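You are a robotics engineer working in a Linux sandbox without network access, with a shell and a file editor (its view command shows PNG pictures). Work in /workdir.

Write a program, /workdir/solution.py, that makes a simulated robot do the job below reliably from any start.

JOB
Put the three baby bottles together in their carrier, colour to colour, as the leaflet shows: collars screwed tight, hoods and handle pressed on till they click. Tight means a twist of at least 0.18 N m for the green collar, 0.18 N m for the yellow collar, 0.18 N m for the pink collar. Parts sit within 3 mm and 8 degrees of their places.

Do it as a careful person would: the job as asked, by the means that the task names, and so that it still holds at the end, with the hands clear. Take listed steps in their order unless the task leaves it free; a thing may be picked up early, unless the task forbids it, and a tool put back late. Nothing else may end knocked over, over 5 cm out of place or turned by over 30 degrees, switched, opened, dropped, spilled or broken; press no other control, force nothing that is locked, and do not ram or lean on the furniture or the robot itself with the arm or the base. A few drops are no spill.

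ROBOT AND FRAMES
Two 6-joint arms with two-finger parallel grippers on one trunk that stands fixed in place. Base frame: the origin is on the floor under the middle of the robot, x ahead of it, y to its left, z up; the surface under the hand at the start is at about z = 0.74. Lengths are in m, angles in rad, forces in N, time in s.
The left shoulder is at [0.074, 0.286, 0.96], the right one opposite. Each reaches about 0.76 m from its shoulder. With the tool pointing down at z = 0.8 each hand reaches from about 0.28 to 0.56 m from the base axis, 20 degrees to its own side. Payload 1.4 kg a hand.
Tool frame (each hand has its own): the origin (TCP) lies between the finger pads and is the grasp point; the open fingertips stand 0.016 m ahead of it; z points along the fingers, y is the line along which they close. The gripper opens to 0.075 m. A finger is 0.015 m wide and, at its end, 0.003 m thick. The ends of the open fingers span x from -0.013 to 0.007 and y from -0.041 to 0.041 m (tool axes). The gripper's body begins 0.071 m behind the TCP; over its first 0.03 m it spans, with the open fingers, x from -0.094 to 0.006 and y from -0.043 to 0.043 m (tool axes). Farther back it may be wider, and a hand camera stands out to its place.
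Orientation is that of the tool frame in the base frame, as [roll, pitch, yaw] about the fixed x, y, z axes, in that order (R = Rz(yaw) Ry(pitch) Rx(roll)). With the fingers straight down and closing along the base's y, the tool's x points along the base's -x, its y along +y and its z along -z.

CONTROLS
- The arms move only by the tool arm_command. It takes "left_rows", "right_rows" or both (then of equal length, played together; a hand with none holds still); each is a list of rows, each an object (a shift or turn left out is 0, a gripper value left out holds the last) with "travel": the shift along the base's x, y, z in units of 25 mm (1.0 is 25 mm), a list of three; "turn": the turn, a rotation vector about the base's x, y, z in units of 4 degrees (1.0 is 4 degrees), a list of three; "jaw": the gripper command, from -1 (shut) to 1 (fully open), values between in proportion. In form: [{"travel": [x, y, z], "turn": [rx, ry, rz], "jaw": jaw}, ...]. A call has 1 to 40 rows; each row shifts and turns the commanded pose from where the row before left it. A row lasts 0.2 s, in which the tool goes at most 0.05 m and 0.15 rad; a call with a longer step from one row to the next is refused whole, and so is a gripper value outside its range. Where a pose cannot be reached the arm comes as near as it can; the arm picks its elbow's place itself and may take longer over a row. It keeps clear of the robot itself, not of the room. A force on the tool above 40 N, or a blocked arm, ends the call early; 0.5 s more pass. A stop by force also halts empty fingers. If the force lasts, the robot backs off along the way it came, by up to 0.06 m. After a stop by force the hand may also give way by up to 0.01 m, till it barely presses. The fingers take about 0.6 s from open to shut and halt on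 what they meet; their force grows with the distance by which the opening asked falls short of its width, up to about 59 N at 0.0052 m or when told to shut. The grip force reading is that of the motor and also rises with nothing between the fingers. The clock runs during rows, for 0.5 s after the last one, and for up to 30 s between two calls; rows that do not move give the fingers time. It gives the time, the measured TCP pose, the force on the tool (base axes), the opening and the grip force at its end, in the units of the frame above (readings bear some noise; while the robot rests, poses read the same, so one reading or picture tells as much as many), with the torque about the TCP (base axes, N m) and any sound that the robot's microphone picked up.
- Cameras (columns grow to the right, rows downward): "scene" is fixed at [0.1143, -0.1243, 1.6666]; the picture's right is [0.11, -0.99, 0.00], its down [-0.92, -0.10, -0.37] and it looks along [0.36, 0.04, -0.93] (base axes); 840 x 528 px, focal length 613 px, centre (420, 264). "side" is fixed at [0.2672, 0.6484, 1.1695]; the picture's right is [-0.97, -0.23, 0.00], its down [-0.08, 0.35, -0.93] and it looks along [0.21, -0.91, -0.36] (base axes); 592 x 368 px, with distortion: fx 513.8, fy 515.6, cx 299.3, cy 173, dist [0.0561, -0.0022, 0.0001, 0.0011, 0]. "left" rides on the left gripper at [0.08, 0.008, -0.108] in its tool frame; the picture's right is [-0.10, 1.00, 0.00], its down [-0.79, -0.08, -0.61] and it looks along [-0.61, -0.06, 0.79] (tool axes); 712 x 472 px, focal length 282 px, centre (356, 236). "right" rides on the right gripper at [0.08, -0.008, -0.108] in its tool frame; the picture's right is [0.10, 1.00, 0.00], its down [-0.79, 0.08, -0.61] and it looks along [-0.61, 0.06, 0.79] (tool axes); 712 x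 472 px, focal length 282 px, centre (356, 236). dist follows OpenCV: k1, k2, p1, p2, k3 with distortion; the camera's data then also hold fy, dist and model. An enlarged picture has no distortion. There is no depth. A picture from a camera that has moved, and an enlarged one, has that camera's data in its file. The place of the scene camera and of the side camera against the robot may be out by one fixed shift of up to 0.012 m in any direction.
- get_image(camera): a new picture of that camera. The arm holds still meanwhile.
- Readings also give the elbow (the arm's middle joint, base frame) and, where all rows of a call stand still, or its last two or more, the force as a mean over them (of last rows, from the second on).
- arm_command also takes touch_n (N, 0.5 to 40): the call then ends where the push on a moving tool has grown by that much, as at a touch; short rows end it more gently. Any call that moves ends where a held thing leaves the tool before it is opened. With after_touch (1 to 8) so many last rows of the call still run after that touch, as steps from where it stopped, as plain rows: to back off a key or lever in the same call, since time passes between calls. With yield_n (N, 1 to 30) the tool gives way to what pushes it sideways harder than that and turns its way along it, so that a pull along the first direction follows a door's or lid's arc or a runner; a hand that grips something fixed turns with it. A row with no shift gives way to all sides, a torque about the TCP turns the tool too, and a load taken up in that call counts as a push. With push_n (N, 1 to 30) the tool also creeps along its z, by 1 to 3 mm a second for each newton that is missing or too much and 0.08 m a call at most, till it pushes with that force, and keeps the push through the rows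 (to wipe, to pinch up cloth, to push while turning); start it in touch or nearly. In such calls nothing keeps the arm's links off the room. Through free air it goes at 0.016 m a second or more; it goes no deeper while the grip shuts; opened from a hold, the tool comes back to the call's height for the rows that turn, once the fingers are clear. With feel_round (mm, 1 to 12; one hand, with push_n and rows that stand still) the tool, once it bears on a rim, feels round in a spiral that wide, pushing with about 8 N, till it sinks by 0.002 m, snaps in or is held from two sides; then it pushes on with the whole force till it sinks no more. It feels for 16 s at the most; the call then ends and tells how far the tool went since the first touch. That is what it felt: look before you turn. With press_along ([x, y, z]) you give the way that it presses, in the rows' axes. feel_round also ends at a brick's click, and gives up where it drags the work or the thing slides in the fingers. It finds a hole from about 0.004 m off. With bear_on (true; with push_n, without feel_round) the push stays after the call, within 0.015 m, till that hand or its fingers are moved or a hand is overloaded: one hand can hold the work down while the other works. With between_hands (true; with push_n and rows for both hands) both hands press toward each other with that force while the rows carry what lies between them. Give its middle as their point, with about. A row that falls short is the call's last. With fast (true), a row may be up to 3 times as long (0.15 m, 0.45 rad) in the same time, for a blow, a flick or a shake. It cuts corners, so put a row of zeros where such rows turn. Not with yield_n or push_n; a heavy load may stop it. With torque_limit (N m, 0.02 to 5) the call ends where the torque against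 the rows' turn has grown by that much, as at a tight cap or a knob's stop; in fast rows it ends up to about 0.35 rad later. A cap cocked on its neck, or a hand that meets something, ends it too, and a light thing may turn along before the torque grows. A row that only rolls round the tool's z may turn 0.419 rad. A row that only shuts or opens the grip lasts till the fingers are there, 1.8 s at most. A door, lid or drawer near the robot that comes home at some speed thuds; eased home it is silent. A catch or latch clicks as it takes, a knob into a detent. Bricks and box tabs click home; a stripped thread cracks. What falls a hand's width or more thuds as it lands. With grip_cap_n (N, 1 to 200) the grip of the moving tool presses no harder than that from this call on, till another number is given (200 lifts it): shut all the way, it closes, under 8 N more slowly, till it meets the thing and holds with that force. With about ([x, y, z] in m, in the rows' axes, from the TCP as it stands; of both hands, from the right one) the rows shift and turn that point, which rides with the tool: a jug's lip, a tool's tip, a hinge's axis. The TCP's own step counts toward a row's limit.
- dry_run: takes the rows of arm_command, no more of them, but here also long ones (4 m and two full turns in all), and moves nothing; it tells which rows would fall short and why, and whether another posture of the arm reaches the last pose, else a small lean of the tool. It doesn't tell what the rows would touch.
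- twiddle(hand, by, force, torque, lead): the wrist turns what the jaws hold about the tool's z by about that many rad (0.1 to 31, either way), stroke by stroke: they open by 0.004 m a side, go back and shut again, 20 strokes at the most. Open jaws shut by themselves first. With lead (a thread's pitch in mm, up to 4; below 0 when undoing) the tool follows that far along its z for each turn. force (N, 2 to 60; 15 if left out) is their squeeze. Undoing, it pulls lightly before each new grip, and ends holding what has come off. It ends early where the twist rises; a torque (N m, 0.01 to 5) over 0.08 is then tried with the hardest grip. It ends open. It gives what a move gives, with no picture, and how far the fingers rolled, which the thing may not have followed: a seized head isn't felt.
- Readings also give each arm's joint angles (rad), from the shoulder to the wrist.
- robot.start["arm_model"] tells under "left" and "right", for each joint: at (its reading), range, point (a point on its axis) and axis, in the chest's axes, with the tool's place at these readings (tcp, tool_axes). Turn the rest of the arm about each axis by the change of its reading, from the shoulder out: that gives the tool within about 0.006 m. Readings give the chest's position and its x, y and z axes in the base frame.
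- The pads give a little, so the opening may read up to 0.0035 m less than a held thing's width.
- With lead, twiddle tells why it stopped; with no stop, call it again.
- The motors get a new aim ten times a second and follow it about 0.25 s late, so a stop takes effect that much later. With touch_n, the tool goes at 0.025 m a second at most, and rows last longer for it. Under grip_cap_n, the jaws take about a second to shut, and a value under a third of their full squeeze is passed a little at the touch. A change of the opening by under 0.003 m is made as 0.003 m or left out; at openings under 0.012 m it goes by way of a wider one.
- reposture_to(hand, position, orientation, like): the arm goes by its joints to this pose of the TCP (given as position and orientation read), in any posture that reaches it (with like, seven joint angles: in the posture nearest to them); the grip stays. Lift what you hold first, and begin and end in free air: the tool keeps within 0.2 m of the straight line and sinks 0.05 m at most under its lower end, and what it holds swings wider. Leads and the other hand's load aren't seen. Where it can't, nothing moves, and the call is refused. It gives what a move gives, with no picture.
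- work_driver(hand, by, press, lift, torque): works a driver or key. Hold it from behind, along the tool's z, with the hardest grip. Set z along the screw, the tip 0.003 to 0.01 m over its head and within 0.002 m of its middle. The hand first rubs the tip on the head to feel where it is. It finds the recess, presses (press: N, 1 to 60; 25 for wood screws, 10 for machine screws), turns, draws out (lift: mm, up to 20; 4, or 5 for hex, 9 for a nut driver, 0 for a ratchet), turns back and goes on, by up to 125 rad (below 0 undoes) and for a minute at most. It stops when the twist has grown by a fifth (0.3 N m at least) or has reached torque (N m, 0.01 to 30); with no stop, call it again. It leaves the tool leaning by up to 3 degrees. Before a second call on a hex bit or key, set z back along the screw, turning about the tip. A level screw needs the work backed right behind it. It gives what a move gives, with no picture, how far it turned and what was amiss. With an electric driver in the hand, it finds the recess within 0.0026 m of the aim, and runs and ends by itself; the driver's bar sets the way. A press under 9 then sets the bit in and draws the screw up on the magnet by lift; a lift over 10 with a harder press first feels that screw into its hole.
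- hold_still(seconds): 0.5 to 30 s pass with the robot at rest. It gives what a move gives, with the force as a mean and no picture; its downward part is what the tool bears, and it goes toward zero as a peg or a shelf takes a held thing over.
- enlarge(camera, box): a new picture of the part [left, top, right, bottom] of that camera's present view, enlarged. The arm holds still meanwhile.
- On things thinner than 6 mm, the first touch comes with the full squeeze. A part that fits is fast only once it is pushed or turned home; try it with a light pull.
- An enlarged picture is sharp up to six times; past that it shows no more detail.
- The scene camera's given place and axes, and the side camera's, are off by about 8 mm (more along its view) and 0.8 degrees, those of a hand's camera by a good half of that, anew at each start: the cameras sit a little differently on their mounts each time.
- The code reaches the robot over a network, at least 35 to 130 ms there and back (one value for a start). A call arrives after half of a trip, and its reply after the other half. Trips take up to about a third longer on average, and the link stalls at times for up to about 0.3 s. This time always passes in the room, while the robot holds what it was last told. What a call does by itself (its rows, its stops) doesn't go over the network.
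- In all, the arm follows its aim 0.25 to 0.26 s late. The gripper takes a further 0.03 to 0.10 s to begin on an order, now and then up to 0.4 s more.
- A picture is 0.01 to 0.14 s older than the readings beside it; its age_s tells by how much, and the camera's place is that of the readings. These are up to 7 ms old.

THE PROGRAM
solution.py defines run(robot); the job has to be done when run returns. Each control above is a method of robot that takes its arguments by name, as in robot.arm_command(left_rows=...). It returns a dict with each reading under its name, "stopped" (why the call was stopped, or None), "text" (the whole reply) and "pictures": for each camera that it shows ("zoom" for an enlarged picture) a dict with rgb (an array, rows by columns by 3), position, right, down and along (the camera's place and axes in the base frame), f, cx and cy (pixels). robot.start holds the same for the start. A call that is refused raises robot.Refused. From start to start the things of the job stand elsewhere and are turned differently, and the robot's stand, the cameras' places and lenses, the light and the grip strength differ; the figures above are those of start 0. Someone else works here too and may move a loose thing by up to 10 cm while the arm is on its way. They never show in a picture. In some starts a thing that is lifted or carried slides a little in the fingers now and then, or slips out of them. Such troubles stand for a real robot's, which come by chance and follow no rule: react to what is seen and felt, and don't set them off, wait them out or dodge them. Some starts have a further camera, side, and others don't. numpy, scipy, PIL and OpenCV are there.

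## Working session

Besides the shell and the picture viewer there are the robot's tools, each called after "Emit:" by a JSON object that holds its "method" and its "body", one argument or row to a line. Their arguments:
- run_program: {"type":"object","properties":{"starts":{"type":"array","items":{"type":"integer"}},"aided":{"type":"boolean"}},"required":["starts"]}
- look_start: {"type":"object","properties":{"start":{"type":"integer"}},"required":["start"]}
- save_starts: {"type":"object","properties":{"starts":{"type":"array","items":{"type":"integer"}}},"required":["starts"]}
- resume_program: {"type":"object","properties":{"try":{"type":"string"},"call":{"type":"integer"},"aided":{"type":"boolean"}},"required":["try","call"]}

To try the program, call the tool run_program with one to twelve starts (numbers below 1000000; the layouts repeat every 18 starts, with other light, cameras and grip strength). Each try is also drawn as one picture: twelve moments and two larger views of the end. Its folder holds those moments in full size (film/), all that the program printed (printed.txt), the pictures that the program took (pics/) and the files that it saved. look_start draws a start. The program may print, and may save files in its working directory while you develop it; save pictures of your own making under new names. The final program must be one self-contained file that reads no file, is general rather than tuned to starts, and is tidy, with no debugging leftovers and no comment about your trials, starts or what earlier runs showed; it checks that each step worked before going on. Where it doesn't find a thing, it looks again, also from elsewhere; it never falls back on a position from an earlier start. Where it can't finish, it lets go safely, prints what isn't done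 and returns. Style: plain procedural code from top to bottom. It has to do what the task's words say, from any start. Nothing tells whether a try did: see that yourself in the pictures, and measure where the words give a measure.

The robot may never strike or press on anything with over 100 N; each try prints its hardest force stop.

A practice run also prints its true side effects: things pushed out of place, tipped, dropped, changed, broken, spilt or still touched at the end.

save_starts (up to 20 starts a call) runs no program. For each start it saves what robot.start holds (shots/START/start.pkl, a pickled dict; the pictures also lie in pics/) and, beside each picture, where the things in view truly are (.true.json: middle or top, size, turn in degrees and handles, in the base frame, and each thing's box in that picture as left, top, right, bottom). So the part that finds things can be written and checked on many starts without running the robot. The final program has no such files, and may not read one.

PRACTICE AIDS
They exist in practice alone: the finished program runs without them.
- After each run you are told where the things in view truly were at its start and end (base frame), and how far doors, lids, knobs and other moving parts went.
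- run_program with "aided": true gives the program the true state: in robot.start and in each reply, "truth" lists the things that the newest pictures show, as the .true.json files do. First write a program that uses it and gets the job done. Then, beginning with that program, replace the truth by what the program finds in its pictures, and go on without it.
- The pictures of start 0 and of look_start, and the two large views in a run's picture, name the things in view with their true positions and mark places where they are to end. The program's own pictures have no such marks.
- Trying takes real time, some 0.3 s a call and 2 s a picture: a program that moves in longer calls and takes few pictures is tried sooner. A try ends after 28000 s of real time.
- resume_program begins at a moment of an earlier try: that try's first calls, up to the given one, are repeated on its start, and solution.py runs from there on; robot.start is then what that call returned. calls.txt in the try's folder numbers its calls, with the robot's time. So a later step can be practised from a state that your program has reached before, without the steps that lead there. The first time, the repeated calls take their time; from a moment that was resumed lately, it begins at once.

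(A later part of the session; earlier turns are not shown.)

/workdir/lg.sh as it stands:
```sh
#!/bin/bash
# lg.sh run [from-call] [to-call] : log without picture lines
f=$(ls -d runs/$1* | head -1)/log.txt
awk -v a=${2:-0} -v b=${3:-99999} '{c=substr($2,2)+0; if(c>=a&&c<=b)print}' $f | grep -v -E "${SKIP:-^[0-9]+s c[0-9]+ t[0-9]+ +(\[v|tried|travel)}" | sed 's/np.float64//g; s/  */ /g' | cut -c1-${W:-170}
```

```bash
cd /workdir; cat src/i_steps.py
```

```text
from h_hands import *
# ---------------------------------------------------------------- finding the kit

# heading outwards in degrees, and distance from the arm's base
OVERVIEWS = ((-12, 0.3), (-45, 0.36), (10, 0.3), (-25, 0.48), (-65, 0.3))


def overview_pose(hand, outwards, distance):
    return hand_at(hand, outwards * DEG * SIDE[hand], distance, 1.0, 12 * DEG)


def see_fingers(hand):
    """Learns from the fingers' outline how the hand's camera sits."""
    observe(close_up(hand, tool_pose(hand)[:3, 3], 0.06), [add_part('fingers', 'black', np.eye(4), np.zeros(6), hand)])


def survey():
    """Finds the kit, and ties both arms' estimates to it."""
    for hand in HANDS:
        rest(hand)
    find(sharp_picture('scene'), missing(), 0.7)
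    for hand in HANDS:
        for outwards, distance in OVERVIEWS[:2]:
            travel(hand, overview_pose(hand, outwards, distance), 0.075)
            see_fingers(hand)
            view = look(hand)
            review(view)
            find(view, missing(), 0.7)
        rest(hand)
    search(False)
    mark_patch()


def look_closely(part, fallen):
    """Checks from near by that a part which was just found is one, and which way up it is."""
    middle = middle_of(part)
    for hand in sorted(HANDS, key=lambda hand: np.linalg.norm(middle - arm_base(hand))):
        rest(OTHER[hand])
        if watch(hand, [part], middle):
            look(hand)
            view = close_up(hand, middle_of(part), 0.02 + sight_of(part))
            job['parts'].remove(part)
            if not any(try_place(view, part, T, True) for T in part['guesses']):
                find(view, [part], fallen=fallen, area=middle[:2] + np.array([[-0.05], [0.05]]))
            dev('closely', part['name'], part in job['parts'], part_pose(part)[:3, 3], part_pose(part)[:3, 2], view=view, truth=part)  # DEV
            if part not in job['parts']:
                job['mistaken'].append((part['name'], middle))
            elif part_pose(part)[2, 2] > 0.995 and abs(part_pose(part)[2, 3] - TABLE) < 0.004:
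                stands_at(part, TABLE)
            return


def search(fallen):
    """Looks for whatever is missing, from one place after another."""
    for camera, place in 2 * ([('scene', None)] + [(hand, place) for place in OVERVIEWS for hand in HANDS]):
        wanted = missing()
        if not wanted:
            break
        for hand in HANDS:
            if hand != camera:
                rest(hand)
        if place is None or travel(camera, overview_pose(camera, *place), 0.075):
            view = sharp_picture(camera)
            observe(view, job['parts'])
            review(view)
            for part in wanted:
                any(try_place(view, part, T, True) for T in part['guesses'])
            find(view, missing(), fallen=fallen)
            dev('searched', camera, [part['name'] for part in missing()], view=view)  # DEV
            for part in wanted:
                if part in job['parts'] and part['kind'] != 'carrier':
                    look_closely(part, fallen)
    job['mistaken'] = []


# ---------------------------------------------------------------- the joints

HOOD_TOP = 45 * MM
PITCH = 3 * MM
COLLAR_HOME = 101.5 * MM
ROLL_LIMIT = 1.75


def join(part, bottle, foot):
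    """From now on the part is a piece of the bottle."""
    bottle['pieces'].append(part['pieces'][0][:2] + (foot,))
    job['parts'].remove(part)
    job['kit'].remove(part)


def split(bottle):
    """Takes the bottle's topmost piece to be a part of its own again."""
    kind, colour, foot = bottle['pieces'].pop()
    part = add_part(kind, colour, part_pose(bottle) @ pose(foot), [0.0015, 0.0015, 0.0007, 0.01, 0.01, 0])
    job['parts'].append(part)
    job['kit'].append(part)
    return part


def on_bottle(part, bottle):
    return apply(inverse(part_pose(bottle)), part_pose(part)[:3, 3])


def stand_in_ring(bottle, grip, seat):
    if lower_into(bottle, grip, seat, 0.001):
        let_go(bottle['holder'], bottle, grip)
        loosen(seat['base'], [0.001, 0.001, 0, 0, 0, 0.01])
        if sits(bottle, seat):
            stands_at(bottle, TABLE + PLATE)
            bottle['loose'] = False


def lay_on(part, grip, seat):
    if drop_on(part, grip, seat):
        join(part, seat['base'], seat['at'])


def top_offset(bottle):
    """How far off centre a bottle's topmost piece lies. None if it's gone or askew, and has to be laid on anew."""
    foot, top = bottle['pieces'][-1][2] * UP, split(bottle)
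    if not any(look_at([top, bottle], HANDS, middle_of(top), reach) for reach in (0.045, 0.08)):
        top['guesses'] = [part_pose(top)]
        forget(top)
        return None
    off = on_bottle(top, bottle) * [1, 1, 0]
    dev('top off', top['name'], off * 1e3, '%.2f' % top['fit'])  # DEV
    if np.linalg.norm(off) > (0.0013 if top['kind'] == 'teat' else 0.0025):
        return None
    join(top, bottle, foot + off)
    return off


def lay_teat_on(teat, grip, seat):
    if top_offset(seat['base']) is not None:
        lay_on(teat, grip, seat)


def lay_collar_on(collar, grip, seat):
    """A collar only goes over a teat that lies well centred, and then draws it to the middle."""
    bottle, off = seat['base'], top_offset(seat['base'])
    if off is not None and drop_on(collar, grip, dict(seat, at=seat['at'] + off / 2)):
        bottle['pieces'][1:] = [(kind, colour, foot * UP) for kind, colour, foot in bottle['pieces'][1:]]
        join(collar, bottle, seat['at'])


def press_hood_on(hood, grip, seat):
    """Lays a hood on its collar and presses it home with the shut fingertips."""
    hand, bottle = hood['holder'], seat['base']
    R = leaning(seat['yaw'], min(upright_tilt(in_hand(hood)), 60 * DEG))

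    def goal(height):
        return pose(part_pose(hood)[:3, 3] + (HOOD_TOP + height) * UP - R @ FINGERTIP, R)

    if not drop_on(hood, grip, seat):
        return
    lift(hand, HOOD_TOP + 0.012)
    move(hand, [goal(0.015)], jaw=-1, grip_cap_n=15)
    for force in (15, 18, 22, 26):
        look_at([hood], HANDS, goal(0)[:3, 3], 0.06)
        creep(hand, goal(0.002))
        move(hand, [goal(-0.001)], 0.002)
        dev('  tip', (tool_pose(hand) - goal(0))[:3, 3] * 1e3, np.arccos(-R[2, 2]) / DEG)  # DEV
        clicked = press(hand, apply(tool_pose(hand), FINGERTIP), force)
        move(hand, [goal(0.02)], 0.01)
        loosen(bottle, [0.001, 0.001, 0, 0, 0, 0])
        if not sits(hood, seat):
            return
        if clicked:
            join(hood, bottle, seat['at'])
            return


def press_handle_on(handle, grip, seat):
    """Lets the handle down onto its peg, grips its knob hard and presses it home."""
    hand = handle['holder']
    if not lower_into(handle, grip, seat, 0.003):
        return
    let_go(hand, handle, grip)
    loosen(seat['base'], [0.001, 0.001, 0, 0, 0, 0.01])
    for force in (19, 23, 27, 31):
        if not sits(handle, seat):
            return
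        settle(hand, grasp_pose(grip_point(handle, grip), grip, seat['yaw'], np.arccos(-tool_pose(hand)[2, 2])), 0.002)
        set_jaws(hand, 0, grip_cap_n=200)
        clicked = holds(hand, grip) and press(hand, seat_point(seat), force)
        set_jaws(hand, grip['open'])
        loosen(seat['base'], [0.002, 0.002, 0, 0, 0, 0.02])
        if clicked:
            handle['loose'] = not sits(handle, seat)
            return


def twist_on(bottle):
    """Starts a collar on its thread by strokes about the upright, bearing down so that the bottle stays. True if it took."""
    collar, grip = split(bottle), GRIPS['collar']
    collar['balks'] = list(bottle['balks'])
    stroke = longest_stroke(collar, bottle)
    if not np.isfinite(stroke['cost']):
        raise RuntimeError(f"no room to turn the {collar['name']}")
    hand, yaw = stroke['hand'], heading(stroke['hand'], part_pose(collar)[:3, 3]) + stroke['turn']
    angles = -np.arange(5 * DEG, stroke['span'] + DEG, 5 * DEG)
    dev('strokes', stroke)  # DEV
    started = False
    if reach_round(collar, grip, stroke):
        for turned in np.arange(stroke['span'], 720 * DEG, stroke['span']):
            set_jaws(hand, 0, grip_cap_n=30)
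            T, foot = tool_pose(hand), part_pose(collar)[:3, 3]
            if abs(opening(hand) - grip['width']) < 0.003:
                move(hand, [T] + [raised(turn_about(foot, angle * UP) @ T, angle * PITCH / (2 * np.pi)) for angle in angles],
                     push=pressing(foot, 12))
                move(hand, [tool_pose(hand)])
            set_jaws(hand, grip['open'])
            loosen(collar, [0.001, 0.001, 0.0007, 0.01, 0.01, 0])
            loosen(bottle, [0.001, 0.001, 0, 0, 0, 0])
            loosen(the('carrier'), [0.0005, 0.0005, 0, 0, 0, 0.005])
            look_at([collar, bottle], [hand], foot, 0.06)
            dev('stroke', on_bottle(collar, bottle) * 1e3, '%.2f' % collar['fit'], truth=collar)  # DEV
            started = turned > 230 * DEG and on_bottle(collar, bottle)[2] < ON_BOTTLE['collar'] - 0.0013
            if started or not shows(collar) and not look_at([collar], [hand], foot, 0.09):
                break
            foot = part_pose(collar)[:3, 3]
            move(hand, [grasp_pose(foot + 0.002 * UP, grip, yaw + angle, stroke['tilt']) for angle in np.r_[angles[::-2], 0]])
            look(hand, foot, 0.06)
            settle(hand, grasp_pose(part_pose(collar)[:3, 3], grip, yaw, stroke['tilt']), 0.0015, 3)
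        lift(hand, 0.06)
        if not started and not shows(collar):
            collar['guesses'] = [part_pose(collar)]
            forget(collar)
    foot = on_bottle(collar, bottle)
    if collar in job['parts'] and (started or np.linalg.norm(foot - ON_BOTTLE['collar'] * UP, np.inf) < 0.0025 or foot[2] < ON_BOTTLE['collar']):
        join(collar, bottle, foot[2] * UP)
        bottle['balks'] = collar['balks']
    return started


def station(bottle):
    """A tool pose that holds the bottle out level, well over the table, its foot towards the other hand."""
    hand, local = bottle['holder'], inverse(in_hand(bottle))
    options = []
    for x, y, z, bearing, slope in itertools.product((0.32, 0.38), (0.0, -0.06), (1.1, 1.16, 1.22), (60, 75), (0, 12, 24)):
        axis = np.cos(slope * DEG) * level(bearing * DEG * SIDE[hand]) + np.sin(slope * DEG) * UP
        feet = np.array([pose([x, y * SIDE[hand], z], turn_onto(UP, axis) @ rot(UP * roll)) for roll in np.arange(0, 360, 15) * DEG])
        own = reach_slack(hand, feet @ local)
        other = min(reach_slack(OTHER[hand], feet @ pose(UP * depth)).max() for depth in (0.012, -0.08))
        options.append((min(own.max(), other) - 0.1 * z, feet[own.argmax()] @ local))
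    return max(options, key=lambda option: option[0])[1]


def roll(hand, angle, step, **options):
    aim, count = job['aim'][hand], int(np.ceil(abs(angle) / step))
    return command(hand, [aim @ pose(np.zeros(3), rot(UP * angle * (i + 1) / count)) for i in range(count)], **options)


def wrist_roll(hand, T=None):
    return posture(hand, read_pose(hand) if T is None else T)['angles'][5]


def twist_felt(hand, axis):
    return np.array(job['reply'][hand + '_moment']) @ axis


def turn_bottle(hand, turner, axis, step):
    """One stroke of the turning hand. True if the collar came up tight in it."""
    idle = twist_felt(hand, axis)
    set_jaws(turner, 0, grip_cap_n=45)
    dev('grip', opening(turner), '%.2f %.2f' % (idle, twist_felt(hand, axis)), job['reply'][hand + '_ft_force'], job['reply'][turner + '_ft_force'])  # DEV
    while opening(turner) > 0.04 and wrist_roll(turner) < ROLL_LIMIT - 0.2:
        stopped = roll(turner, ROLL_LIMIT - wrist_roll(turner), step, torque_limit=0.2)
        dev('rolled', '%.2f' % wrist_roll(turner), '%.2f %.2f' % (twist_felt(hand, axis) - idle, -twist_felt(turner, axis)), stopped)  # DEV
        if not stopped:
            break
        for _ in range(16):
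            roll(turner, 0.025, 0.025)
            held, turning = twist_felt(hand, axis) - idle, -twist_felt(turner, axis)
            dev('  twist %.2f %.2f lag %.3f' % (held, turning, trail(turner)[5]))  # DEV
            if (held > 0.28 and turning > 0.5) or turning > 0.75:
                roll(turner, -0.15, 0.05)
                return held > 0.2
    return False


def screw_tight(bottle, grip):
    """One hand holds the collar while the other turns the bottle by its foot till both feel the twist."""
    hand, turner = bottle['holder'], OTHER[bottle['holder']]
    rest(turner)
    if not travel(hand, station(bottle)) or not holds(hand, grip) or not see_held(bottle, [hand]):
        return False
    spin = min((pose(np.zeros(3), rot(UP * angle)) for angle in np.arange(0, 360, 5) * DEG),
               key=lambda spin: abs(wrist_roll(turner, part_pose(bottle) @ spin)))

    def goal(back, turn=-ROLL_LIMIT):
        T = part_pose(bottle) @ pose((0.012 - back) * UP) @ spin
        return T @ pose(np.zeros(3), rot(UP * (turn - wrist_roll(turner, T))))

    tight, to_go = False, (bottle['pieces'][-1][2][2] - COLLAR_HOME) / PITCH * 2 * np.pi
    if travel(turner, goal(0.09), 0.075):
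        look_at([bottle], HANDS, middle_of(bottle), 0.1)
        move(turner, [goal(0.04)], 0.01)
        for stroke in range(1, 7):
            if not holds(hand, grip) or not see_held(bottle, [hand]):
                break
            settle(turner, goal(0), 0.002, 3)
            look(turner, part_pose(bottle)[:3, 3], 0.06)
            settle(turner, goal(0), 0.0015, 3)
            tight = turn_bottle(hand, turner, part_pose(bottle)[:3, 2], 0.12 if 2 * ROLL_LIMIT * stroke < to_go - 2 else 0.05)
            set_jaws(turner, 0.075)
            if tight:
                break
            roll(turner, -ROLL_LIMIT - wrist_roll(turner), 0.13)
        move(turner, [goal(0.09, wrist_roll(turner))], 0.015)
    rest(turner)
    return tight


# ---------------------------------------------------------------- the job

JOINTS = {'bottle': stand_in_ring, 'vent': lay_on, 'teat': lay_teat_on, 'collar': lay_collar_on, 'hood': press_hood_on, 'handle': press_handle_on}


def has(bottle, kind):
    return any(piece[0] == kind for piece in bottle['pieces'])


def open_seats(kind):
    """The seats that still wait for a part of this kind, by colour."""
    if kind == 'handle':
        return {'white': make_seat(kind, the('carrier'))} if the(kind)['loose'] else {}
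    bottles = {colour: the('bottle', colour) for colour in COLOURS}
    if kind == 'bottle':
        return {colour: make_seat(kind, the('carrier'), colour) for colour, bottle in bottles.items() if bottle['loose']}
    return {colour: make_seat(kind, bottle) for colour, bottle in bottles.items() if not has(bottle, kind)}


def loose_parts():
    return [part for part in job['parts'] if part['loose'] and part['kind'] != 'carrier']


def deliver(part, grip, seat):
    """Makes the joint of a held part; where that fails, the part is left on its seat or on the table for another try."""
    hand = part['holder']
    if bring_over(part, grip, seat):
        dev(checkpoint='over')  # DEV
        JOINTS[part['kind']](part, grip, seat)
    if part['holder']:
        lift_clear(part)
        rest(OTHER[hand])
        set_down(part, grip, free_spots(part, seat_point(seat)))
    elif opening(hand) > 0.02:
        lift(hand, max(headroom(part, grip), seat['clears']) + 0.013)


def tighten(bottle):
    """Starts a collar on its thread, then takes the bottle out by it, screws it tight and puts the bottle back."""
    if not twist_on(bottle):
        return
    dev(checkpoint='twisted')  # DEV
    kind, colour, foot = bottle['pieces'][-1]
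    grip = dict(GRIPS['collar'], tip=foot[2] + GRIPS['collar']['tip'], force=200)
    costs = taking_costs(bottle, grip)
    carry = best_carry(costs, costs)
    if take(bottle, grip, carry):
        bottle['loose'] = True
        if screw_tight(bottle, grip):
            job['tight'].add(colour)
            bottle['pieces'][-1] = (kind, colour, COLLAR_HOME * UP)
        dev('tight' if colour in job['tight'] else 'NOT TIGHT', truth=bottle)  # DEV
        if holds(carry['hand'], grip):
            see_held(bottle, [carry['hand']])
        deliver(bottle, grip, make_seat('bottle', the('carrier'), colour))


def shift(part, avoid):
    """Stands a part upright on a better spot of the table. False if there is no way to."""
    spots = free_spots(part, avoid)
    carry = best_shift(part, spots)
    dev('SHIFT', part['name'], part_pose(part)[:3, 3], part_pose(part)[:3, 2], {k: v for k, v in carry.items() if k != 'grip'}, carry.get('grip', {}).get('tip'), checkpoint='shift')  # DEV
    if np.isfinite(carry['cost']) and take(part, carry['grip'], carry):
        set_down(part, carry['grip'], spots)
    return np.isfinite(carry['cost'])


def make_way(part):
    """Moves a part that can't be carried straight to its seat, or else what stands in the way of taking it."""
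    place = middle_of(part)
    if shift(part, place if upright(part) else np.zeros(3)):
        return
    near = [other for other in loose_parts() if other is not part and np.linalg.norm(middle_of(other) - place) < 0.22]
    near.sort(key=lambda other: np.linalg.norm(middle_of(other) - place) - can_take(part, [other]))
    if not can_take(part, near) or not any(shift(other, place) for other in near):
        raise RuntimeError(f"the {part['name']} is out of reach")


def fit_one(kind, seats):
    """Fits the easiest part of a kind."""
    parts, grip = [part for part in loose_parts() if part['kind'] == kind], GRIPS[kind]
    for part in parts:
        if not upright(part):
            return make_way(part)
    if kind == 'bottle':
        for part in loose_parts():
            if part['kind'] != 'bottle' and upright(part) and not can_take(part, loose_parts(), True) and can_take(part, loose_parts()):
                return make_way(part)
    taking = [taking_costs(part, grip) for part in parts]
    placing = {colour: placing_costs(seat, grip) for colour, seat in seats.items()}
    pairings = [[(best_carry(costs, placing[colour]), part, seats[colour]) for part, costs, colour in zip(parts, taking, order)]
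                for order in itertools.permutations(seats)
                if all(part['colour'] == colour or part['colour'] not in COLOURS for part, colour in zip(parts, order))]
    pairing = min(pairings, key=lambda pairs: sum(min(pair[0]['cost'], 20) for pair in pairs))
    carry, part, seat = min(pairing, key=lambda pair: pair[0]['cost'])
    dev('== next', part['name'], part_pose(part)[:2, 3], carry['hand'], '%.1f' % carry['cost'], checkpoint=kind)  # DEV
    if carry['cost'] > 12:
        return make_way(part)
    if take(part, grip, carry):
        deliver(part, grip, seat)


def advance():
    """Does the next thing that the leaflet asks for. False when nothing is left."""
    search(True)
    if missing():
        raise RuntimeError('not found: ' + ', '.join(part['name'] for part in missing()))
    slack = [the('bottle', colour) for colour in COLOURS if has(the('bottle', colour), 'collar') and colour not in job['tight']]
    for kind in JOINTS:
        if kind == 'collar' and slack:
            tighten(slack[0])
            return True
        if open_seats(kind):
            fit_one(kind, open_seats(kind))
            return True
    return False


def leave_off():
    """Puts down what a hand still holds and takes both hands clear."""
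    for part in [part for part in job['parts'] if part['holder']]:
        set_down(part, GRIPS[part['kind']], free_spots(part, np.zeros(3)))
    for hand in HANDS:
        rest(hand)


def attempt(step):
    """Runs a step; whatever stops it, the program goes on. True if it ran to its end."""
    try:
        step()
        return True
    except Exception as trouble:
        import traceback; dev('TROUBLE', traceback.format_exc()[-900:])  # DEV
        print('Stopped:', trouble)
        return False


def assemble():
    for _ in range(70):
        if not advance():
            return


def run(robot):
    start_job(robot)
    list_kit()
    attempt(survey)
    for _ in range(3):
        finished = attempt(assemble)
        attempt(leave_off)
        if finished:
            break
    undone = [f'{colour} {kind}' for kind in JOINTS for colour in open_seats(kind)]
    undone += [f'tightening the {colour} collar' for colour in COLOURS if colour not in job['tight']]
    print('Not done: ' + ', '.join(undone) if undone else 'All three bottles are put together in the carrier.')
```

```bash
cd /workdir; cat dev/hooks.py; cat /tmp/ed.py; ls dev; ls runs/047_start42 | grep -v '^v\|^k_\|^c[0-9]'; grep -n "== next" runs/047_start42/log.txt | cut -c1-130
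```

```text
from tools import *
import tools,traceback,os
KEEP=True
class Counting:
    def __init__(s,r,n=0): s.r=r; s.n=n; s.start=r.start; s.Refused=r.Refused; s.truth=None; s.spent={}
    def __getattr__(s,k):
        def f(**a):
            s.n+=1; t=time.time(); r=getattr(s.r,k)(**a); c=s.spent.setdefault(k,[0,0]); c[0]+=1; c[1]+=time.time()-t
            if r.get('truth'): s.truth=r['truth']
            return r
        return f
def fmt(a):
    if isinstance(a,np.ndarray): return np.array2string(a,precision=3 if abs(a).max()<1.3 and a.size==3 or a.size==2 and abs(a).max()<.8 else 1,suppress_small=True)
    if isinstance(a,float): return ('%.4f' if abs(a)<.08 else '%.2f')%a
    if isinstance(a,dict): return ' '.join(f'{k}={fmt(v)}' for k,v in a.items())
    return str(a)
def install(robot,n=0,pictures=True):
    R=Counting(robot,n); log=open('log.txt','w'); T0=time.time()
    def hook(*a,view=None,quiet=False,truth=None,checkpoint=None,keep=False):
        s=' '.join(fmt(x) for x in a)
        if view is not None:
            if pictures or not quiet: draw(view,f'c{R.n} '+s[:60])
            s+=f" [v{job.get('n')} {view['camera']} "+' '.join(f"{p['kind'][:2]}{p['fit']:.2f}/{p['seen']}" for p in job['parts'] if p['seen'] and (view['f']>400 and view['camera']!='scene' or p['fit']<.5))+']'
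        if keep and KEEP: tools.keep(view,'%03d'%job['n'])
        if truth is not None and R.truth:
            tp=[t for t in truth_parts(R.truth) if t[0]==truth['kind'] and t[1]==truth['colour']]
            if tp:
                t=min(tp,key=lambda t:np.linalg.norm(t[2][:3,3]-part_pose(truth)[:3,3]))[3]; s+=f" TRUE {t['centre'][:2]} z{t['foot_top_z'][0]} y{t['yaw']} t{t['tilt']}"
        if checkpoint:
            d={k:v for k,v in job.items() if k not in('robot','dev','reply')}; d['last']={k:v for k,v in job['reply'].items() if k not in('pictures','truth')}
            pickle.dump(d,open(f'c{R.n}.pkl','wb')); s+=f' <{checkpoint} c{R.n}>'
        print(f"{time.time()-T0:.0f}s c{R.n} t{job['reply']['t']:.0f}",s,file=log,flush=True)
        if a and isinstance(a[0],str) and a[0].split()[0].isupper() and a[0]!='REPLY': print(f'c{R.n}',s[:200])
    job['dev']=hook
    return R,log,T0
def restore(R,path):
    d=pickle.load(open(path,'rb')); job.update(d); job.update(robot=R,reply=d['last'])
def guarded(f,robot,path=None,pictures=True):
    R,log,T0=install(robot,int(os.path.basename(path)[1:-4]) if path else 0,pictures)
    if path: restore(R,path)
    try: f(R)
    except Exception: s=traceback.format_exc(); print(s[-500:]); print(s,file=log)
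    print('real %.0fs'%(time.time()-T0),'calls',R.n,'cpu %.0f'%time.process_time(),'rss',__import__('resource').getrusage(0).ru_maxrss//1000); log.close()
def sub(path, a, b, n=1):
    path='/workdir/src/'+path
    s=open(path).read(); assert s.count(a)>=1,(path,a); assert n==0 or s.count(a)==1,('many',path,a); open(path,'w').write(s.replace(a,b))
def swap(path, name, new):
    """replace top-level def"""
    import re
    path='/workdir/src/'+path
    s=open(path).read(); m=re.search(r'^def '+name+r'\(.*?(?=^\S|\Z)',s.replace('def '+name+'(','def '+name+'(',1),re.S|re.M)
    i=s.index('def '+name+'('); assert i==0 or s[i-1]=='\n'
    m=re.search(r'\n\n\n(?=\S)',s[i:]); j=i+m.start() if m else len(s.rstrip('\n'))
    open(path,'w').write(s[:i]+new.strip('\n')+s[j:] if new else s[:i]+s[j+3:])
__pycache__
an1.py
an2.py
an3.py
an4.py
an5.py
an6.py
an_cal.py
an_line.py
bundle.py
fing.py
fing2.py
fitprof.py
handview.py
hooks.py
kin.py
lay.py
mont.py
mv.py
prof.py
rect.py
sim.py
sv.py
t_b.py
t_bulge.py
t_far.py
t_far2.py
t_find.py
t_fit.py
t_free.py
t_refit.py
t_route.py
tools.py
vis.py
x_cal.py
x_handle.py
x_nudge.py
x_reach.py
calls.txt
film
film.png
log.txt
pics
printed.txt
solution.py
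30:33s c23 t27 == next green bottle [0.47  0.064] right 1.7 <bottle c23>
55:74s c47 t61 == next yellow bottle [0.388 0.077] right 2.0 <bottle c47>
107:140s c90 t124 == next pink bottle [0.644 0.107] right 3.1 <bottle c90>
154:209s c131 t184 == next blue vent [ 0.443 -0.294] right 1.7 <vent c131>
192:249s c161 t231 == next blue vent [ 0.335 -0.25 ] left 3.4 <vent c161>
236:291s c193 t278 == next blue vent [ 0.308 -0.359] right 8.2 <vent c193>
276:352s c225 t332 == next amber teat [0.551 0.042] right 1.4 <teat c225>
290:374s c244 t360 == next amber teat [0.551 0.043] left 1.8 <teat c244>
317:408s c266 t391 == next amber teat [ 0.339 -0.066] right 3.8 <teat c266>
401:501s c329 t479 == next amber teat [ 0.334 -0.148] right 3.8 <teat c329>
446:560s c365 t535 == next pink collar [ 0.497 -0.089] right 1.2 <collar c365>
583:945s c520 t791 == next yellow collar [ 0.412 -0.04 ] right 1.6 <collar c520>
729:1508s c672 t1056 == next green collar [ 0.415 -0.115] right 2.0 <collar c672>
870:2100s c823 t1336 == next pink hood [ 0.423 -0.203] right 1.5 <hood c823>
930:2221s c878 t1417 == next yellow hood [ 0.587 -0.343] right 2.0 <hood c878>
983:2317s c919 t1481 == next green hood [ 0.687 -0.319] right 2.5 <hood c919>
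1068:2509s c983 t1572 == next pink hood [ 0.585 -0.2  ] right 2.7 <hood c983>
```

```bash
cd /workdir; SKIP='tried|home|creep|pre ' W=200 ./lg.sh 047_start42 880 1080
```

```text
2226s c881 t1427 [v288 right ]
2228s c883 t1429 [v289 right ho0.82/257 ho1.00/68]
2229s c884 t1430 at yellow hood right tilt 39 turn -30 miss [0.05 0.256 0.608] 0.82
2233s c887 t1434 [v290 right ho0.88/218 ho0.88/160]
2233s c887 t1434 held [ 5.9 -0. 18. ] [ 1.8 -0.9] 0.0426 0.88
2233s c887 t1434 travel right [ 0.579 -0.122 0.933] (58, (0.49797168217552223)) 13
2237s c888 t1438 travel left [0.509 0.119 0.956] (1, (0.5011691632982956)) 16
2242s c890 t1442 [v291 left bo0.94/69 ho0.91/102 ho1.00/5 bo0.84/147 ho0.93/102 bo0.94/224]
2244s c891 t1442 [v292 right ]
2244s c891 t1442 <over c891>
2266s c896 t1457 [v293 left bo0.94/135 ho0.96/138 ho0.71/7 bo0.80/261 ho0.99/69 bo0.96/158]
2268s c897 t1457 [v294 right bo0.86/125 ho0.88/219 bo0.71/224 ho0.76/152 bo0.89/225]
2268s c897 t1457 off [-0.6 1.5 3. ] 0.4 True 0.88 0.89
2275s c902 t1462 [v295 left bo0.90/134 ho0.99/136 ho0.75/4 bo0.85/262 ho0.97/69 bo0.96/154]
2277s c903 t1462 [v296 right bo0.89/127 ho0.89/219 bo0.76/224 ho0.76/152 bo0.94/227]
2277s c903 t1462 off [-0.6 0.8 1.8] 0.5 True 0.89 0.94
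2281s c905 t1464 [v297 left bo0.93/135 ho0.99/137 ho0.75/4 bo0.82/262 ho0.99/70 bo0.94/154]
2284s c906 t1464 [v298 right bo0.85/127 ho0.88/219 bo0.71/223 ho0.77/151 bo0.91/228]
2284s c906 t1464 off [0. 0.5 1.9] 0.7 True 0.88 0.91
2288s c908 t1467 [v299 left bo0.91/142 ho0.99/137 bo0.82/314 ho0.99/69 bo0.96/135 ca1.00/45]
2290s c909 t1467 [v300 right bo0.88/140 ho0.77/257 bo0.75/234 ho0.81/124 bo0.94/218]
2290s c909 t1467 sits yellow hood 0.6 1.0 0.4 0.77 TRUE [0.589, -0.125] z0.86 y51.0 t0
2296s c912 t1472 [v301 left bo0.87/67 ho0.87/187 bo0.83/47 ho0.88/153]
2297s c913 t1472 [v302 right bo0.88/32 ho0.85/199 ho1.00/8 bo0.91/198 ho0.90/200 bo0.93/15]
2301s c915 t1477 tip [ 0.3 -0.3 3.2] 40.28
2309s c916 t1480 REPLY None snap []
2309s c916 t1480 press 15 [ 1.2 -0. -2.9] 1 [ 0.4 0.7 1.1 0.7 -0.4 0.5]
2315s c918 t1481 [v303 left bo0.94/142 ho0.87/259 bo0.81/314 ho0.88/136 bo0.96/129 ca0.98/46]
2317s c919 t1481 [v304 right bo0.88/151 ho0.92/257 bo0.75/228 ho0.93/149 bo0.82/202]
2317s c919 t1481 sits yellow hood 0.4 -0.3 0.4 0.92 TRUE [0.589, -0.125] z0.859 y52.0 t0
2317s c919 t1481 == next green hood [ 0.687 -0.319] right 2.5 <hood c919>
2317s c919 t1481 travel left [0.246 0.467 1.02 ] (1, (0.5339451435074528)) 16
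2322s c920 t1486 travel right [ 0.678 -0.317 0.824] (28, (0.45986562481459925)) 10
2325s c922 t1490 [v305 right ]
2328s c924 t1492 [v306 right ho0.84/257]
2329s c925 t1493 at green hood right tilt 42 turn -10 miss [1.021 0.518 1.094] 0.84
2336s c928 t1497 [v307 right ho0.73/210]
2336s c928 t1497 held [ 5.7 -0.3 17.7] [ 0.9 -0. ] 0.0426 0.73
2336s c928 t1497 travel right [ 0.579 -0.047 0.932] (61, (0.9415887336900208)) 16
2343s c929 t1502 travel left [0.517 0.118 0.93 ] (1, (0.5495071347149731)) 15
2353s c931 t1506 [v308 left bo0.96/72 ho0.98/118 bo0.89/264 ho0.86/84 bo0.95/203 ca0.93/41]
2355s c932 t1506 [v309 right ]
2355s c932 t1506 <over c932>
2374s c938 t1516 [v310 left bo0.89/121 ho0.98/151 bo0.88/234 ho0.99/74 bo0.94/230 ca0.84/95]
2377s c939 t1516 [v311 right ho0.81/209 bo0.76/225 bo0.75/224]
2377s c939 t1516 off [-0.8 1.9 1.9] 1.0 True 0.81 0.76
2385s c943 t1520 [v312 left bo0.88/121 ho0.98/151 bo0.84/236 ho0.99/76 bo0.94/235 ca0.84/94]
2387s c944 t1520 [v313 right ho0.82/210 bo0.75/227 bo0.76/225]
2387s c944 t1520 off [0.3 0.9 2.8] 1.3 True 0.82 0.75
2408s c954 t1531 [v314 left bo0.88/121 ho0.99/152 bo0.78/317 ho0.90/93 bo0.92/239 ca0.82/76]
2411s c955 t1531 [v315 right ho0.84/210 bo0.74/304 bo0.74/216]
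2411s c955 t1531 off [ 2.5 -0.8 9.7] 1.2 True 0.84 0.74
2446s c964 t1548 [v316 left bo0.88/121 ho0.99/151 bo0.83/262 ho0.99/79 bo0.93/234 ca0.81/90]
2449s c965 t1548 [v317 right ho0.84/210 bo0.78/268 bo0.71/220]
2449s c965 t1548 off [1. 0.6 4.5] 0.4 True 0.84 0.78
2462s c969 t1557 [v318 left bo0.89/121 ho0.98/151 bo0.86/235 ho1.00/74 bo0.93/226 ca0.91/103]
2465s c970 t1557 [v319 right ho0.86/210 bo0.70/228 bo0.64/226]
2465s c970 t1557 off [-0.586 0.401 0.199] 0.4 True 0.86 0.70
2470s c972 t1559 [v320 left bo0.89/125 ho0.99/146 bo0.86/227 ho0.99/68 bo0.94/232 ca0.91/151]
2472s c973 t1559 [v321 right ho0.94/257 bo0.65/212 bo0.70/228]
2472s c973 t1559 refit green bottle 0.75 [v322 right ho0.94/257 bo0.75/211 bo0.70/228]
2472s c973 t1559 sits green hood 0.6 0.6 0.4 0.94 TRUE [0.59, -0.048] z0.86 y56.0 t0
2477s c976 t1563 [v323 left bo0.89/80 ho0.87/186 ho0.82/126 bo0.83/223]
2479s c977 t1563 [v324 right ho0.88/187 bo0.89/102]
2491s c979 t1569 tip [0.3 1.3 2.9] 41.77
2503s c980 t1571 REPLY None snap []
2503s c980 t1571 press 15 [ 0.9 0. -1.5] 1 [ 0.5 0.8 1. 0.6 -0.3 0.3]
2507s c982 t1572 [v325 left bo0.91/124 ho0.90/257 bo0.88/221 ho0.99/69 bo0.88/308 ca0.91/150]
2509s c983 t1572 [v326 right ho0.86/259 bo0.76/205 bo0.78/226]
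2509s c983 t1572 sits green hood 0.1 -0.4 0.1 0.86 TRUE [0.59, -0.048] z0.859 y56.0 t0
2509s c983 t1572 == next pink hood [ 0.585 -0.2 ] right 2.7 <hood c983>
2509s c983 t1572 travel left [0.246 0.467 1.02 ] (3, (0.5504424407484886)) 17
2513s c984 t1578 travel right [ 0.578 -0.201 0.946] (8, (0.2553581405732584)) 7
2516s c986 t1580 [v327 right ]
2520s c988 t1583 [v328 right bo0.90/229 bo0.91/23 ho0.88/259 bo0.76/455 ca0.79/131]
2521s c989 t1585 at pink hood right tilt 36 turn 0 miss [-0.065 1.015 1.006] 0.88
2534s c992 t1589 [v329 right bo0.13/143 ho0.69/215 bo0.76/214]
2534s c992 t1589 held [ 4. -0. 17.8] [1.2 0. ] 0.0445 0.69
2535s c992 t1589 travel right [ 0.579 -0.203 0.932] (13, (0.36856678191382075)) 8
2542s c993 t1592 travel left [ 0.464 -0.068 0.93 ] (2, (0.6842946284324118)) 17
2555s c995 t1597 [v330 left bo0.11/257 bo0.72/39 ho0.93/107 bo0.92/88]
2555s c995 t1597 refit pink bottle 0.11 [v331 left bo0.11/257 bo0.72/39 ho0.93/107 bo0.92/88]
2555s c995 t1597 refit pink bottle 0.11 [v332 left bo0.11/257 bo0.72/39 ho0.93/107 bo0.92/88]
2560s c996 t1597 [v333 right bo0.30/240]
2560s c996 t1597 refit pink bottle 0.30 [v334 right bo0.30/240]
2560s c996 t1597 refit pink bottle 0.30 [v335 right bo0.30/240]
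2560s c996 t1597 NOT OVER True 0.71 0.30
2564s c997 t1597 [v336 right bo0.00/41 bo0.82/105 ho0.74/215 bo0.86/167]
2567s c998 t1597 [v337 left bo0.20/128]
2570s c999 t1597 [v338 right bo0.25/216]
2571s c999 t1597 travel right [ 0.578 -0.202 0.932] (2, (0.11070510259770228)) 4
2577s c1000 t1603 travel left [ 0.464 -0.068 0.93 ] (1, (0.014024623283845761)) 1
2581s c1002 t1604 [v339 left bo0.30/279 bo0.57/40 ho0.95/101 bo0.90/153]
2582s c1002 t1604 refit pink bottle 0.30 [v340 left bo0.30/279 bo0.57/40 ho0.95/101 bo0.90/153]
2582s c1002 t1604 refit pink bottle 0.30 [v341 left bo0.30/279 bo0.57/40 ho0.95/101 bo0.90/153]
2585s c1003 t1604 [v342 right bo0.36/272]
2586s c1003 t1604 refit pink hood 0.85 [v343 right bo0.36/272]
2586s c1003 t1604 refit pink bottle 0.36 [v344 right bo0.36/272]
2586s c1003 t1604 refit pink bottle 0.36 [v345 right bo0.36/272]
2586s c1003 t1604 NOT OVER True 0.85 0.36
2590s c1004 t1604 [v346 right bo0.05/121 bo0.73/60 ho0.69/227 bo0.87/254]
2592s c1005 t1604 [v347 left bo0.40/130 ho0.44/36]
2594s c1006 t1604 [v348 right bo0.39/232]
2595s c1006 t1604 travel right [ 0.58 -0.203 0.932] (2, (0.177918153221241)) 5
2600s c1007 t1611 travel left [ 0.464 -0.068 0.93 ] (1, (0.005032144199809885)) 1
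2604s c1009 t1612 [v349 left bo0.12/281 bo0.76/50 ho0.81/113 bo0.86/191]
2604s c1009 t1612 refit pink bottle 0.12 [v350 left bo0.12/281 bo0.76/50 ho0.81/113 bo0.86/191]
2605s c1009 t1612 refit pink bottle 0.12 [v351 left bo0.12/281 bo0.76/50 ho0.81/113 bo0.86/191]
2608s c1010 t1612 [v352 right bo0.10/268]
2608s c1010 t1612 refit pink bottle 0.10 [v353 right bo0.10/268]
2608s c1010 t1612 refit pink bottle 0.10 [v354 right bo0.10/268]
2608s c1010 t1612 NOT OVER True 0.73 0.10
2612s c1011 t1612 [v355 right bo0.00/68 bo0.71/94 ho0.64/217 bo0.85/191]
2613s c1011 t1612 refit pink hood 0.77 [v356 right bo0.00/68 bo0.71/94 ho0.77/231 bo0.85/191]
2617s c1012 t1612 [v357 left bo0.25/130]
2619s c1013 t1612 [v358 right bo0.13/226]
2623s c1014 t1619 travel left [0.246 0.467 1.02 ] (6, (0.7003390565787657)) 17
2633s c1015 t1624 set down 7.89 [ 0.46 -0.04 0.74]
2633s c1015 t1624 travel right [ 0.454 -0.044 0.788] (40, (0.38141237047121956)) 9
2643s c1016 t1628 set down 7.93 [ 0.42 -0.08 0.74]
2643s c1016 t1628 travel right [ 0.416 -0.085 0.788] (1, (0.13504133376041305)) 4
2650s c1017 t1630 REPLY stopped in row 4 (right hand): the arm was blocked (hand on something outside); the commanded pose is now the measured one None []
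2650s c1017 t1630 set down 7.99 [ 0.42 -0.04 0.74]
2650s c1017 t1630 travel right [ 0.416 -0.045 0.788] (1, (0.0980575498810841)) 3
2654s c1018 t1632 REPLY stopped in row 3 (right hand): the arm was blocked (hand on something outside); the commanded pose is now the measured one None []
2654s c1018 t1632 set down 8.01 [0.46 0. 0.74]
2654s c1018 t1632 travel right [ 0.455 -0.004 0.788] (1, (0.08788767846743237)) 4
2658s c1019 t1634 set down 8.16 [0.46 0.04 0.74]
2658s c1019 t1634 travel right [0.455 0.036 0.788] (1, (0.08115096179250335)) 2
2663s c1020 t1636 REPLY stopped in row 2 (right hand): the force on the tool passed its limit at 40 N (the readings are from after the stop); the commanded pose is now the measured one None []
2663s c1020 t1636 set down 8.24 [0.5 0. 0.74]
2663s c1020 t1636 travel right [ 0.493 -0.002 0.788] (1, (0.11418220794878062)) 5
2669s c1022 t1638 [v359 right bo0.46/39 ho0.24/232 ca0.81/161]
2670s c1022 t1638 refit pink hood 0.24 [v360 right bo0.46/39 ho0.24/232 ca0.81/161]
2673s c1023 t1638 [v361 right bo0.49/39 ho0.27/229 ca0.81/161]
2674s c1023 t1638 refit pink hood 0.27 [v362 right bo0.49/39 ho0.27/229 ca0.81/161]
2677s c1024 t1638 [v363 right bo0.49/39 ho0.25/228 ca0.83/162]
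2678s c1024 t1638 refit pink hood 0.25 [v364 right bo0.49/39 ho0.25/228 ca0.83/162]
2689s c1027 t1648 FORGET pink hood [ 0.5 -0.002 0.745]
2690s c1027 t1648 travel right [ 0.246 -0.467 1.02 ] (11, (0.6962394526748785)) 16
2701s c1032 t1652 searched scene [] [v365 scene bo0.23/149]
2701s c1032 t1652 travel left [0.432 0.076 0.91 ] (3, (0.5517214258912753)) 13
2707s c1034 t1663 [v366 left ho0.41/58]
2710s c1035 t1663 closely pink hood False [ 0.51 -0.005 0.76 ] [0.936 0.236 0.262] [v367 left bo0.83/35 ha0.77/111 bo0.89/9 ca0.77/103] TRUE [0.533, -0.001] z0.732 y-73.0 t92
2710s c1035 t1663 travel left [0.353 0.238 1. ] (1, (0.24461174563047405)) 5
2721s c1040 t1668 searched left [] [v368 left bo0.06/145 bo0.80/66 ha0.94/49 bo0.94/157 ca0.78/233 ho0.78/94]
2721s c1040 t1668 travel left [0.246 0.467 1.02 ] (1, (0.2887553437863155)) 8
2726s c1041 t1677 travel right [ 0.41 -0.069 0.865] (5, (0.557958116920851)) 14
2729s c1043 t1680 [v369 right bo0.08/152 ho0.40/70]
2732s c1044 t1680 closely pink hood False [0.469 0.003 0.778] [ 0.267 -0.821 -0.505] [v370 right bo0.08/152 bo1.00/16 bo0.83/126 ca0.83/192] TRUE [0.533, -0.001] z0.732 y-73.0 t92
2732s c1044 t1680 travel right [ 0.353 -0.238 1. ] (1, (0.23307675315455573)) 6
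2743s c1049 t1685 searched right ['pink hood'] [v371 right bo0.13/193 bo0.84/75 ha0.86/334 bo0.93/195 ca0.80/255]
2743s c1049 t1685 travel right [ 0.246 -0.467 1.02 ] (1, (0.289334401066139)) 8
2747s c1050 t1695 travel left [0.315 0.045 1. ] (1, (0.48334078702198296)) 13
2758s c1055 t1698 searched left ['pink hood'] [v372 left bo0.05/133 bo0.90/10 ha0.91/32 bo0.92/159 ca0.81/249]
2758s c1055 t1698 travel left [0.246 0.467 1.02 ] (1, (0.5047406185218615)) 13
2762s c1056 t1709 travel right [ 0.315 -0.045 1. ] (1, (0.49446251901470384)) 13
2773s c1061 t1713 searched right ['pink hood'] [v373 right bo0.13/280 bo0.90/233 bo0.90/260 ca0.85/362]
2773s c1061 t1713 travel right [ 0.246 -0.467 1.02 ] (1, (0.5014397240998005)) 13
2778s c1062 t1724 travel left [0.355 0.352 1. ] (1, (0.16588740855939896)) 5
2787s c1067 t1726 searched left ['pink hood'] [v374 left bo0.90/218 bo0.90/61 ca0.85/180]
2787s c1067 t1726 travel left [0.246 0.467 1.02 ] (1, (0.18754665207818302)) 5
2791s c1068 t1732 travel right [ 0.355 -0.352 1. ] (1, (0.1644858342026145)) 5
2801s c1073 t1734 searched right ['pink hood'] [v375 right bo0.12/86 bo0.85/219 ha0.99/278 bo0.94/216 ca0.81/318]
2801s c1073 t1734 travel right [ 0.246 -0.467 1.02 ] (1, (0.18500279344232934)) 5
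2805s c1074 t1743 NO ROUTE left [0.495 0.097 1. ] (1, (0.18500279344232934)) None
2805s c1074 t1743 NO ROUTE right [ 0.495 -0.097 1. ] (1, (0.18500279344232934)) None
2805s c1074 t1743 travel left [0.187 0.028 1. ] (9, (1.0375974151707488)) 17
2816s c1079 t1747 searched left ['pink hood'] [v376 left bo0.06/16 bo0.87/223 ha0.91/97 bo0.92/177 ca0.81/252]
2816s c1079 t1747 travel left [0.246 0.467 1.02 ] (5, (0.8411217848405487)) 17
2822s c1080 t1757 travel right [ 0.187 -0.028 1. ] (9, (1.0386128197961528)) 17
```

```bash
cd /workdir; SKIP='tried|home|creep|pre |travel' W=200 ./lg.sh 047_start42 823 879; echo ======; grep -n "== next" runs/047_start46/log.txt | cut -c1-130 | tail -6;  grep -E " (ASKEW|NOT|LOST|FORGET|BALK|MOVED|SHIFT|NO R)" runs/047_start46/log.txt | cut -c1-150 | head -30
```

```text
2100s c823 t1336 == next pink hood [ 0.423 -0.203] right 1.5 <hood c823>
2105s c826 t1343 [v263 right ]
2107s c828 t1346 [v264 right bo0.38/13 ho0.84/257 bo0.87/15 ca0.83/293]
2108s c829 t1347 at pink hood right tilt 30 turn 10 miss [0.749 0.576 0.891] 0.84
2112s c832 t1351 [v265 right bo0.24/21 ho0.84/216 bo0.57/40 ca0.95/84]
2112s c832 t1351 held [ 4.6 -0. 19. ] [0.9 0.6] 0.0422 0.84
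2121s c835 t1358 [v266 left bo0.94/254 ho0.90/51 ho0.93/14 ho0.86/110 bo0.92/151]
2123s c836 t1358 [v267 right ]
2123s c836 t1358 <over c836>
2139s c840 t1371 [v268 left bo0.84/210 ho0.89/130 ho0.74/23 ho0.99/142 bo0.91/248]
2140s c841 t1371 [v269 right bo0.93/227 ho0.90/144 ho0.79/215 bo0.87/303 ca0.64/28]
2140s c841 t1371 off [-0.2 -0.1 3.3] 0.6 True 0.79 0.93
2143s c843 t1374 [v270 left bo0.84/185 ho0.92/204 ho0.73/22 ho0.92/156 bo0.88/287]
2146s c844 t1374 [v271 right bo0.94/230 ho0.86/167 ho0.91/255 bo0.89/313 ca0.77/48]
2146s c844 t1374 sits pink hood 0.7 1.0 0.4 0.91 TRUE [0.587, -0.201] z0.86 y-172.0 t0
2149s c847 t1378 [v272 left ho0.88/182 bo0.79/48]
2150s c848 t1378 [v273 right bo0.62/37 ho0.85/94 ho0.88/214 bo0.87/311 ca0.83/12]
2154s c850 t1383 REPLY None snap []
2154s c850 t1383 tip [-1.4 -0.7 1.1] 30.55
2159s c851 t1386 press 15 [ 2.4 -0.2 0.1] 0 [ 0.2 0.8 1.1 0.8 -0.1 0.2]
2163s c853 t1387 [v274 left bo0.85/183 ho0.92/192 ho0.73/22 ho0.92/259 bo0.91/284]
2165s c854 t1387 [v275 right bo0.90/233 ho0.90/115 ho0.87/259 bo0.83/315 ca0.85/81]
2165s c854 t1387 sits pink hood 0.7 1.2 0.6 0.87 TRUE [0.587, -0.201] z0.86 y-172.0 t0
2166s c855 t1387 [v276 left ho0.90/182 bo0.76/46]
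2168s c856 t1387 [v277 right bo0.61/31 ho0.83/89 ho0.85/211 bo0.86/291 ca0.89/9]
2172s c858 t1393 tip [0.6 0.3 2.2] 30.55
2178s c859 t1396 press 18 [ 0.9 0.2 -0.5] 0 [ 0.2 0.8 1.1 0.8 -0.1 0.2]
2181s c861 t1397 [v278 left bo0.84/184 ho0.92/204 ho0.64/22 ho0.93/259 bo0.90/287]
2183s c862 t1397 [v279 right bo0.90/237 ho0.95/116 ho0.87/257 bo0.84/305 ca0.82/85]
2183s c862 t1397 sits pink hood 0.7 1.2 0.6 0.87 TRUE [0.588, -0.2] z0.86 y-172.0 t0
2184s c863 t1397 [v280 left ho0.87/182 bo0.78/46]
2185s c864 t1397 [v281 right bo0.61/31 ho0.85/92 ho0.87/210 bo0.84/296 ca0.80/10]
2191s c866 t1404 tip [-0.2 -0.1 1.4] 30.55
2196s c867 t1406 press 22 [1.4 0.3 0.1] 0 [ 0.2 0.8 1.1 0.8 -0.1 0.2]
2200s c869 t1407 [v282 left bo0.85/182 ho0.92/204 ho0.62/21 ho0.92/259 bo0.90/287]
2201s c870 t1407 [v283 right bo0.90/234 ho0.92/113 ho0.86/257 bo0.83/309 ca0.84/82]
2201s c870 t1407 sits pink hood 0.5 1.1 0.6 0.86 TRUE [0.588, -0.2] z0.86 y-172.0 t0
2202s c871 t1407 [v284 left ho0.89/182 bo0.78/46]
2203s c872 t1407 [v285 right bo0.58/31 ho0.80/86 ho0.85/209 bo0.84/290 ca1.00/7]
2209s c874 t1413 tip [0.6 0.1 1.7] 30.55
2215s c875 t1416 press 26 [0.8 0.4 0.3] 0 [ 0.2 0.8 1. 0.8 -0.1 0.2]
2219s c877 t1417 [v286 left bo0.84/181 ho0.92/204 ho0.62/21 ho0.93/259 bo0.90/287]
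2221s c878 t1417 [v287 right bo0.89/236 ho0.94/110 ho0.87/257 bo0.85/318 ca0.87/82]
2221s c878 t1417 sits pink hood 0.5 1.0 0.6 0.87 TRUE [0.588, -0.2] z0.86 y-172.0 t0
2221s c878 t1417 == next yellow hood [ 0.587 -0.343] right 2.0 <hood c878>
======
854:1131s c701 t1090 == next green collar [ 0.45  -0.024] left 1.3 <collar c701>
1030:1744s c886 t1383 == next pink collar [0.467 0.054] right 1.2 <collar c886>
1168:2225s c1035 t1630 == next yellow collar [0.379 0.12 ] right 1.7 <collar c1035>
1307:2791s c1180 t1887 == next pink hood [ 0.385 -0.085] left 2.6 <hood c1180>
1426:3034s c1275 t2030 == next green hood [ 0.619 -0.174] right 3.4 <hood c1275>
1531:3190s c1362 t2157 == next green hood [0.559 0.063] left 2.9 <hood c1362>
455s c305 t434 BALK amber teat right 0.97 None
455s c305 t434 NOT HELD amber teat 0.0000 33.30 0.97
456s c307 t436 FORGET amber teat [0.435 0.188 0.74 ]
477s c323 t460 BALK amber teat right 0.92 None
643s c420 t617 FORGET amber teat [ 0.357 -0.042  0.74 ]
757s c502 t745 BALK amber teat left 0.94 None
820s c544 t804 ASKEW amber teat 9.7 1.5 21.8 0.89 TRUE [0.552, -0.024] z0.854 y-99.0 t22
834s c551 t817 FORGET amber teat [ 0.559 -0.018  0.862]
875s c570 t853 SHIFT amber teat [ 0.419 -0.195  0.758] [ 0.822  0.445 -0.354] cost=inf None <shift c570>
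879s c570 t853 SHIFT pink hood [ 0.387 -0.16   0.74 ] [-0.002  0.     1.   ] cost=9.92 hand=left tilt=0.52 turn=-0.17 0.0030 <shift c570>
897s c584 t884 FORGET pink hood [ 0.38  -0.08   0.747]
907s c592 t893 SHIFT amber teat [ 0.42  -0.195  0.756] [ 0.821  0.447 -0.355] cost=29.03 hand=right tilt=0.0000 turn=0.21 -0.0092 <shift c592>
926s c607 t921 FORGET amber teat [ 0.383 -0.015  0.758]
952s c615 t940 SHIFT amber teat [ 0.386 -0.004  0.757] [ 0.43   0.831 -0.353] cost=inf None <shift c615>
956s c615 t940 SHIFT yellow collar [0.374 0.037 0.74 ] [0. 0. 1.] cost=10.40 hand=right tilt=0.52 turn=1.22 0.0025 <shift c615>
974s c623 t962 BALK yellow collar right 0.99 None
976s c624 t964 SHIFT amber teat [ 0.386 -0.004  0.756] [ 0.43   0.83  -0.354] cost=inf None <shift c624>
980s c624 t964 SHIFT yellow collar [0.374 0.037 0.74 ] [ 0.001 -0.     1.   ] cost=10.41 hand=left tilt=0.26 turn=-0.35 0.0025 <shift c624>
1007s c640 t996 FORGET yellow collar [0.379 0.12  0.74 ]
1025s c648 t1004 SHIFT amber teat [ 0.386 -0.004  0.756] [ 0.431  0.83  -0.353] cost=21.17 hand=left tilt=0.84 turn=-1.30 -0.0093 <shift c648>
1059s c663 t1036 FORGET amber teat [0.38  0.042 0.748]
3020s c1266 t2009 FORGET pink hood [ 0.552 -0.075  0.863]
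3223s c1375 t2181 NOT OVER True 0.95 0.17
3239s c1382 t2188 NOT OVER True 0.98 0.20
3256s c1389 t2195 NOT OVER True 0.93 0.16
3302s c1401 t2220 FORGET green hood [ 0.42  -0.     0.758]
3329s c1409 t2236 SHIFT green hood [0.419 0.003 0.765] [ 0.508 -0.859 -0.056] cost=14.13 hand=right tilt=0.84 turn=1.40 -0.0130 <shift c1409>
3347s c1416 t2258 BALK green hood right 0.68 None
3357s c1417 t2259 SHIFT green hood [0.42  0.004 0.763] [ 0.507 -0.86  -0.057] cost=18.58 hand=right tilt=0.63 turn=1.40 -0.0130 <shift c1417>
3450s c1437 t2312 FORGET green hood [0.371 0.019 0.782]
```

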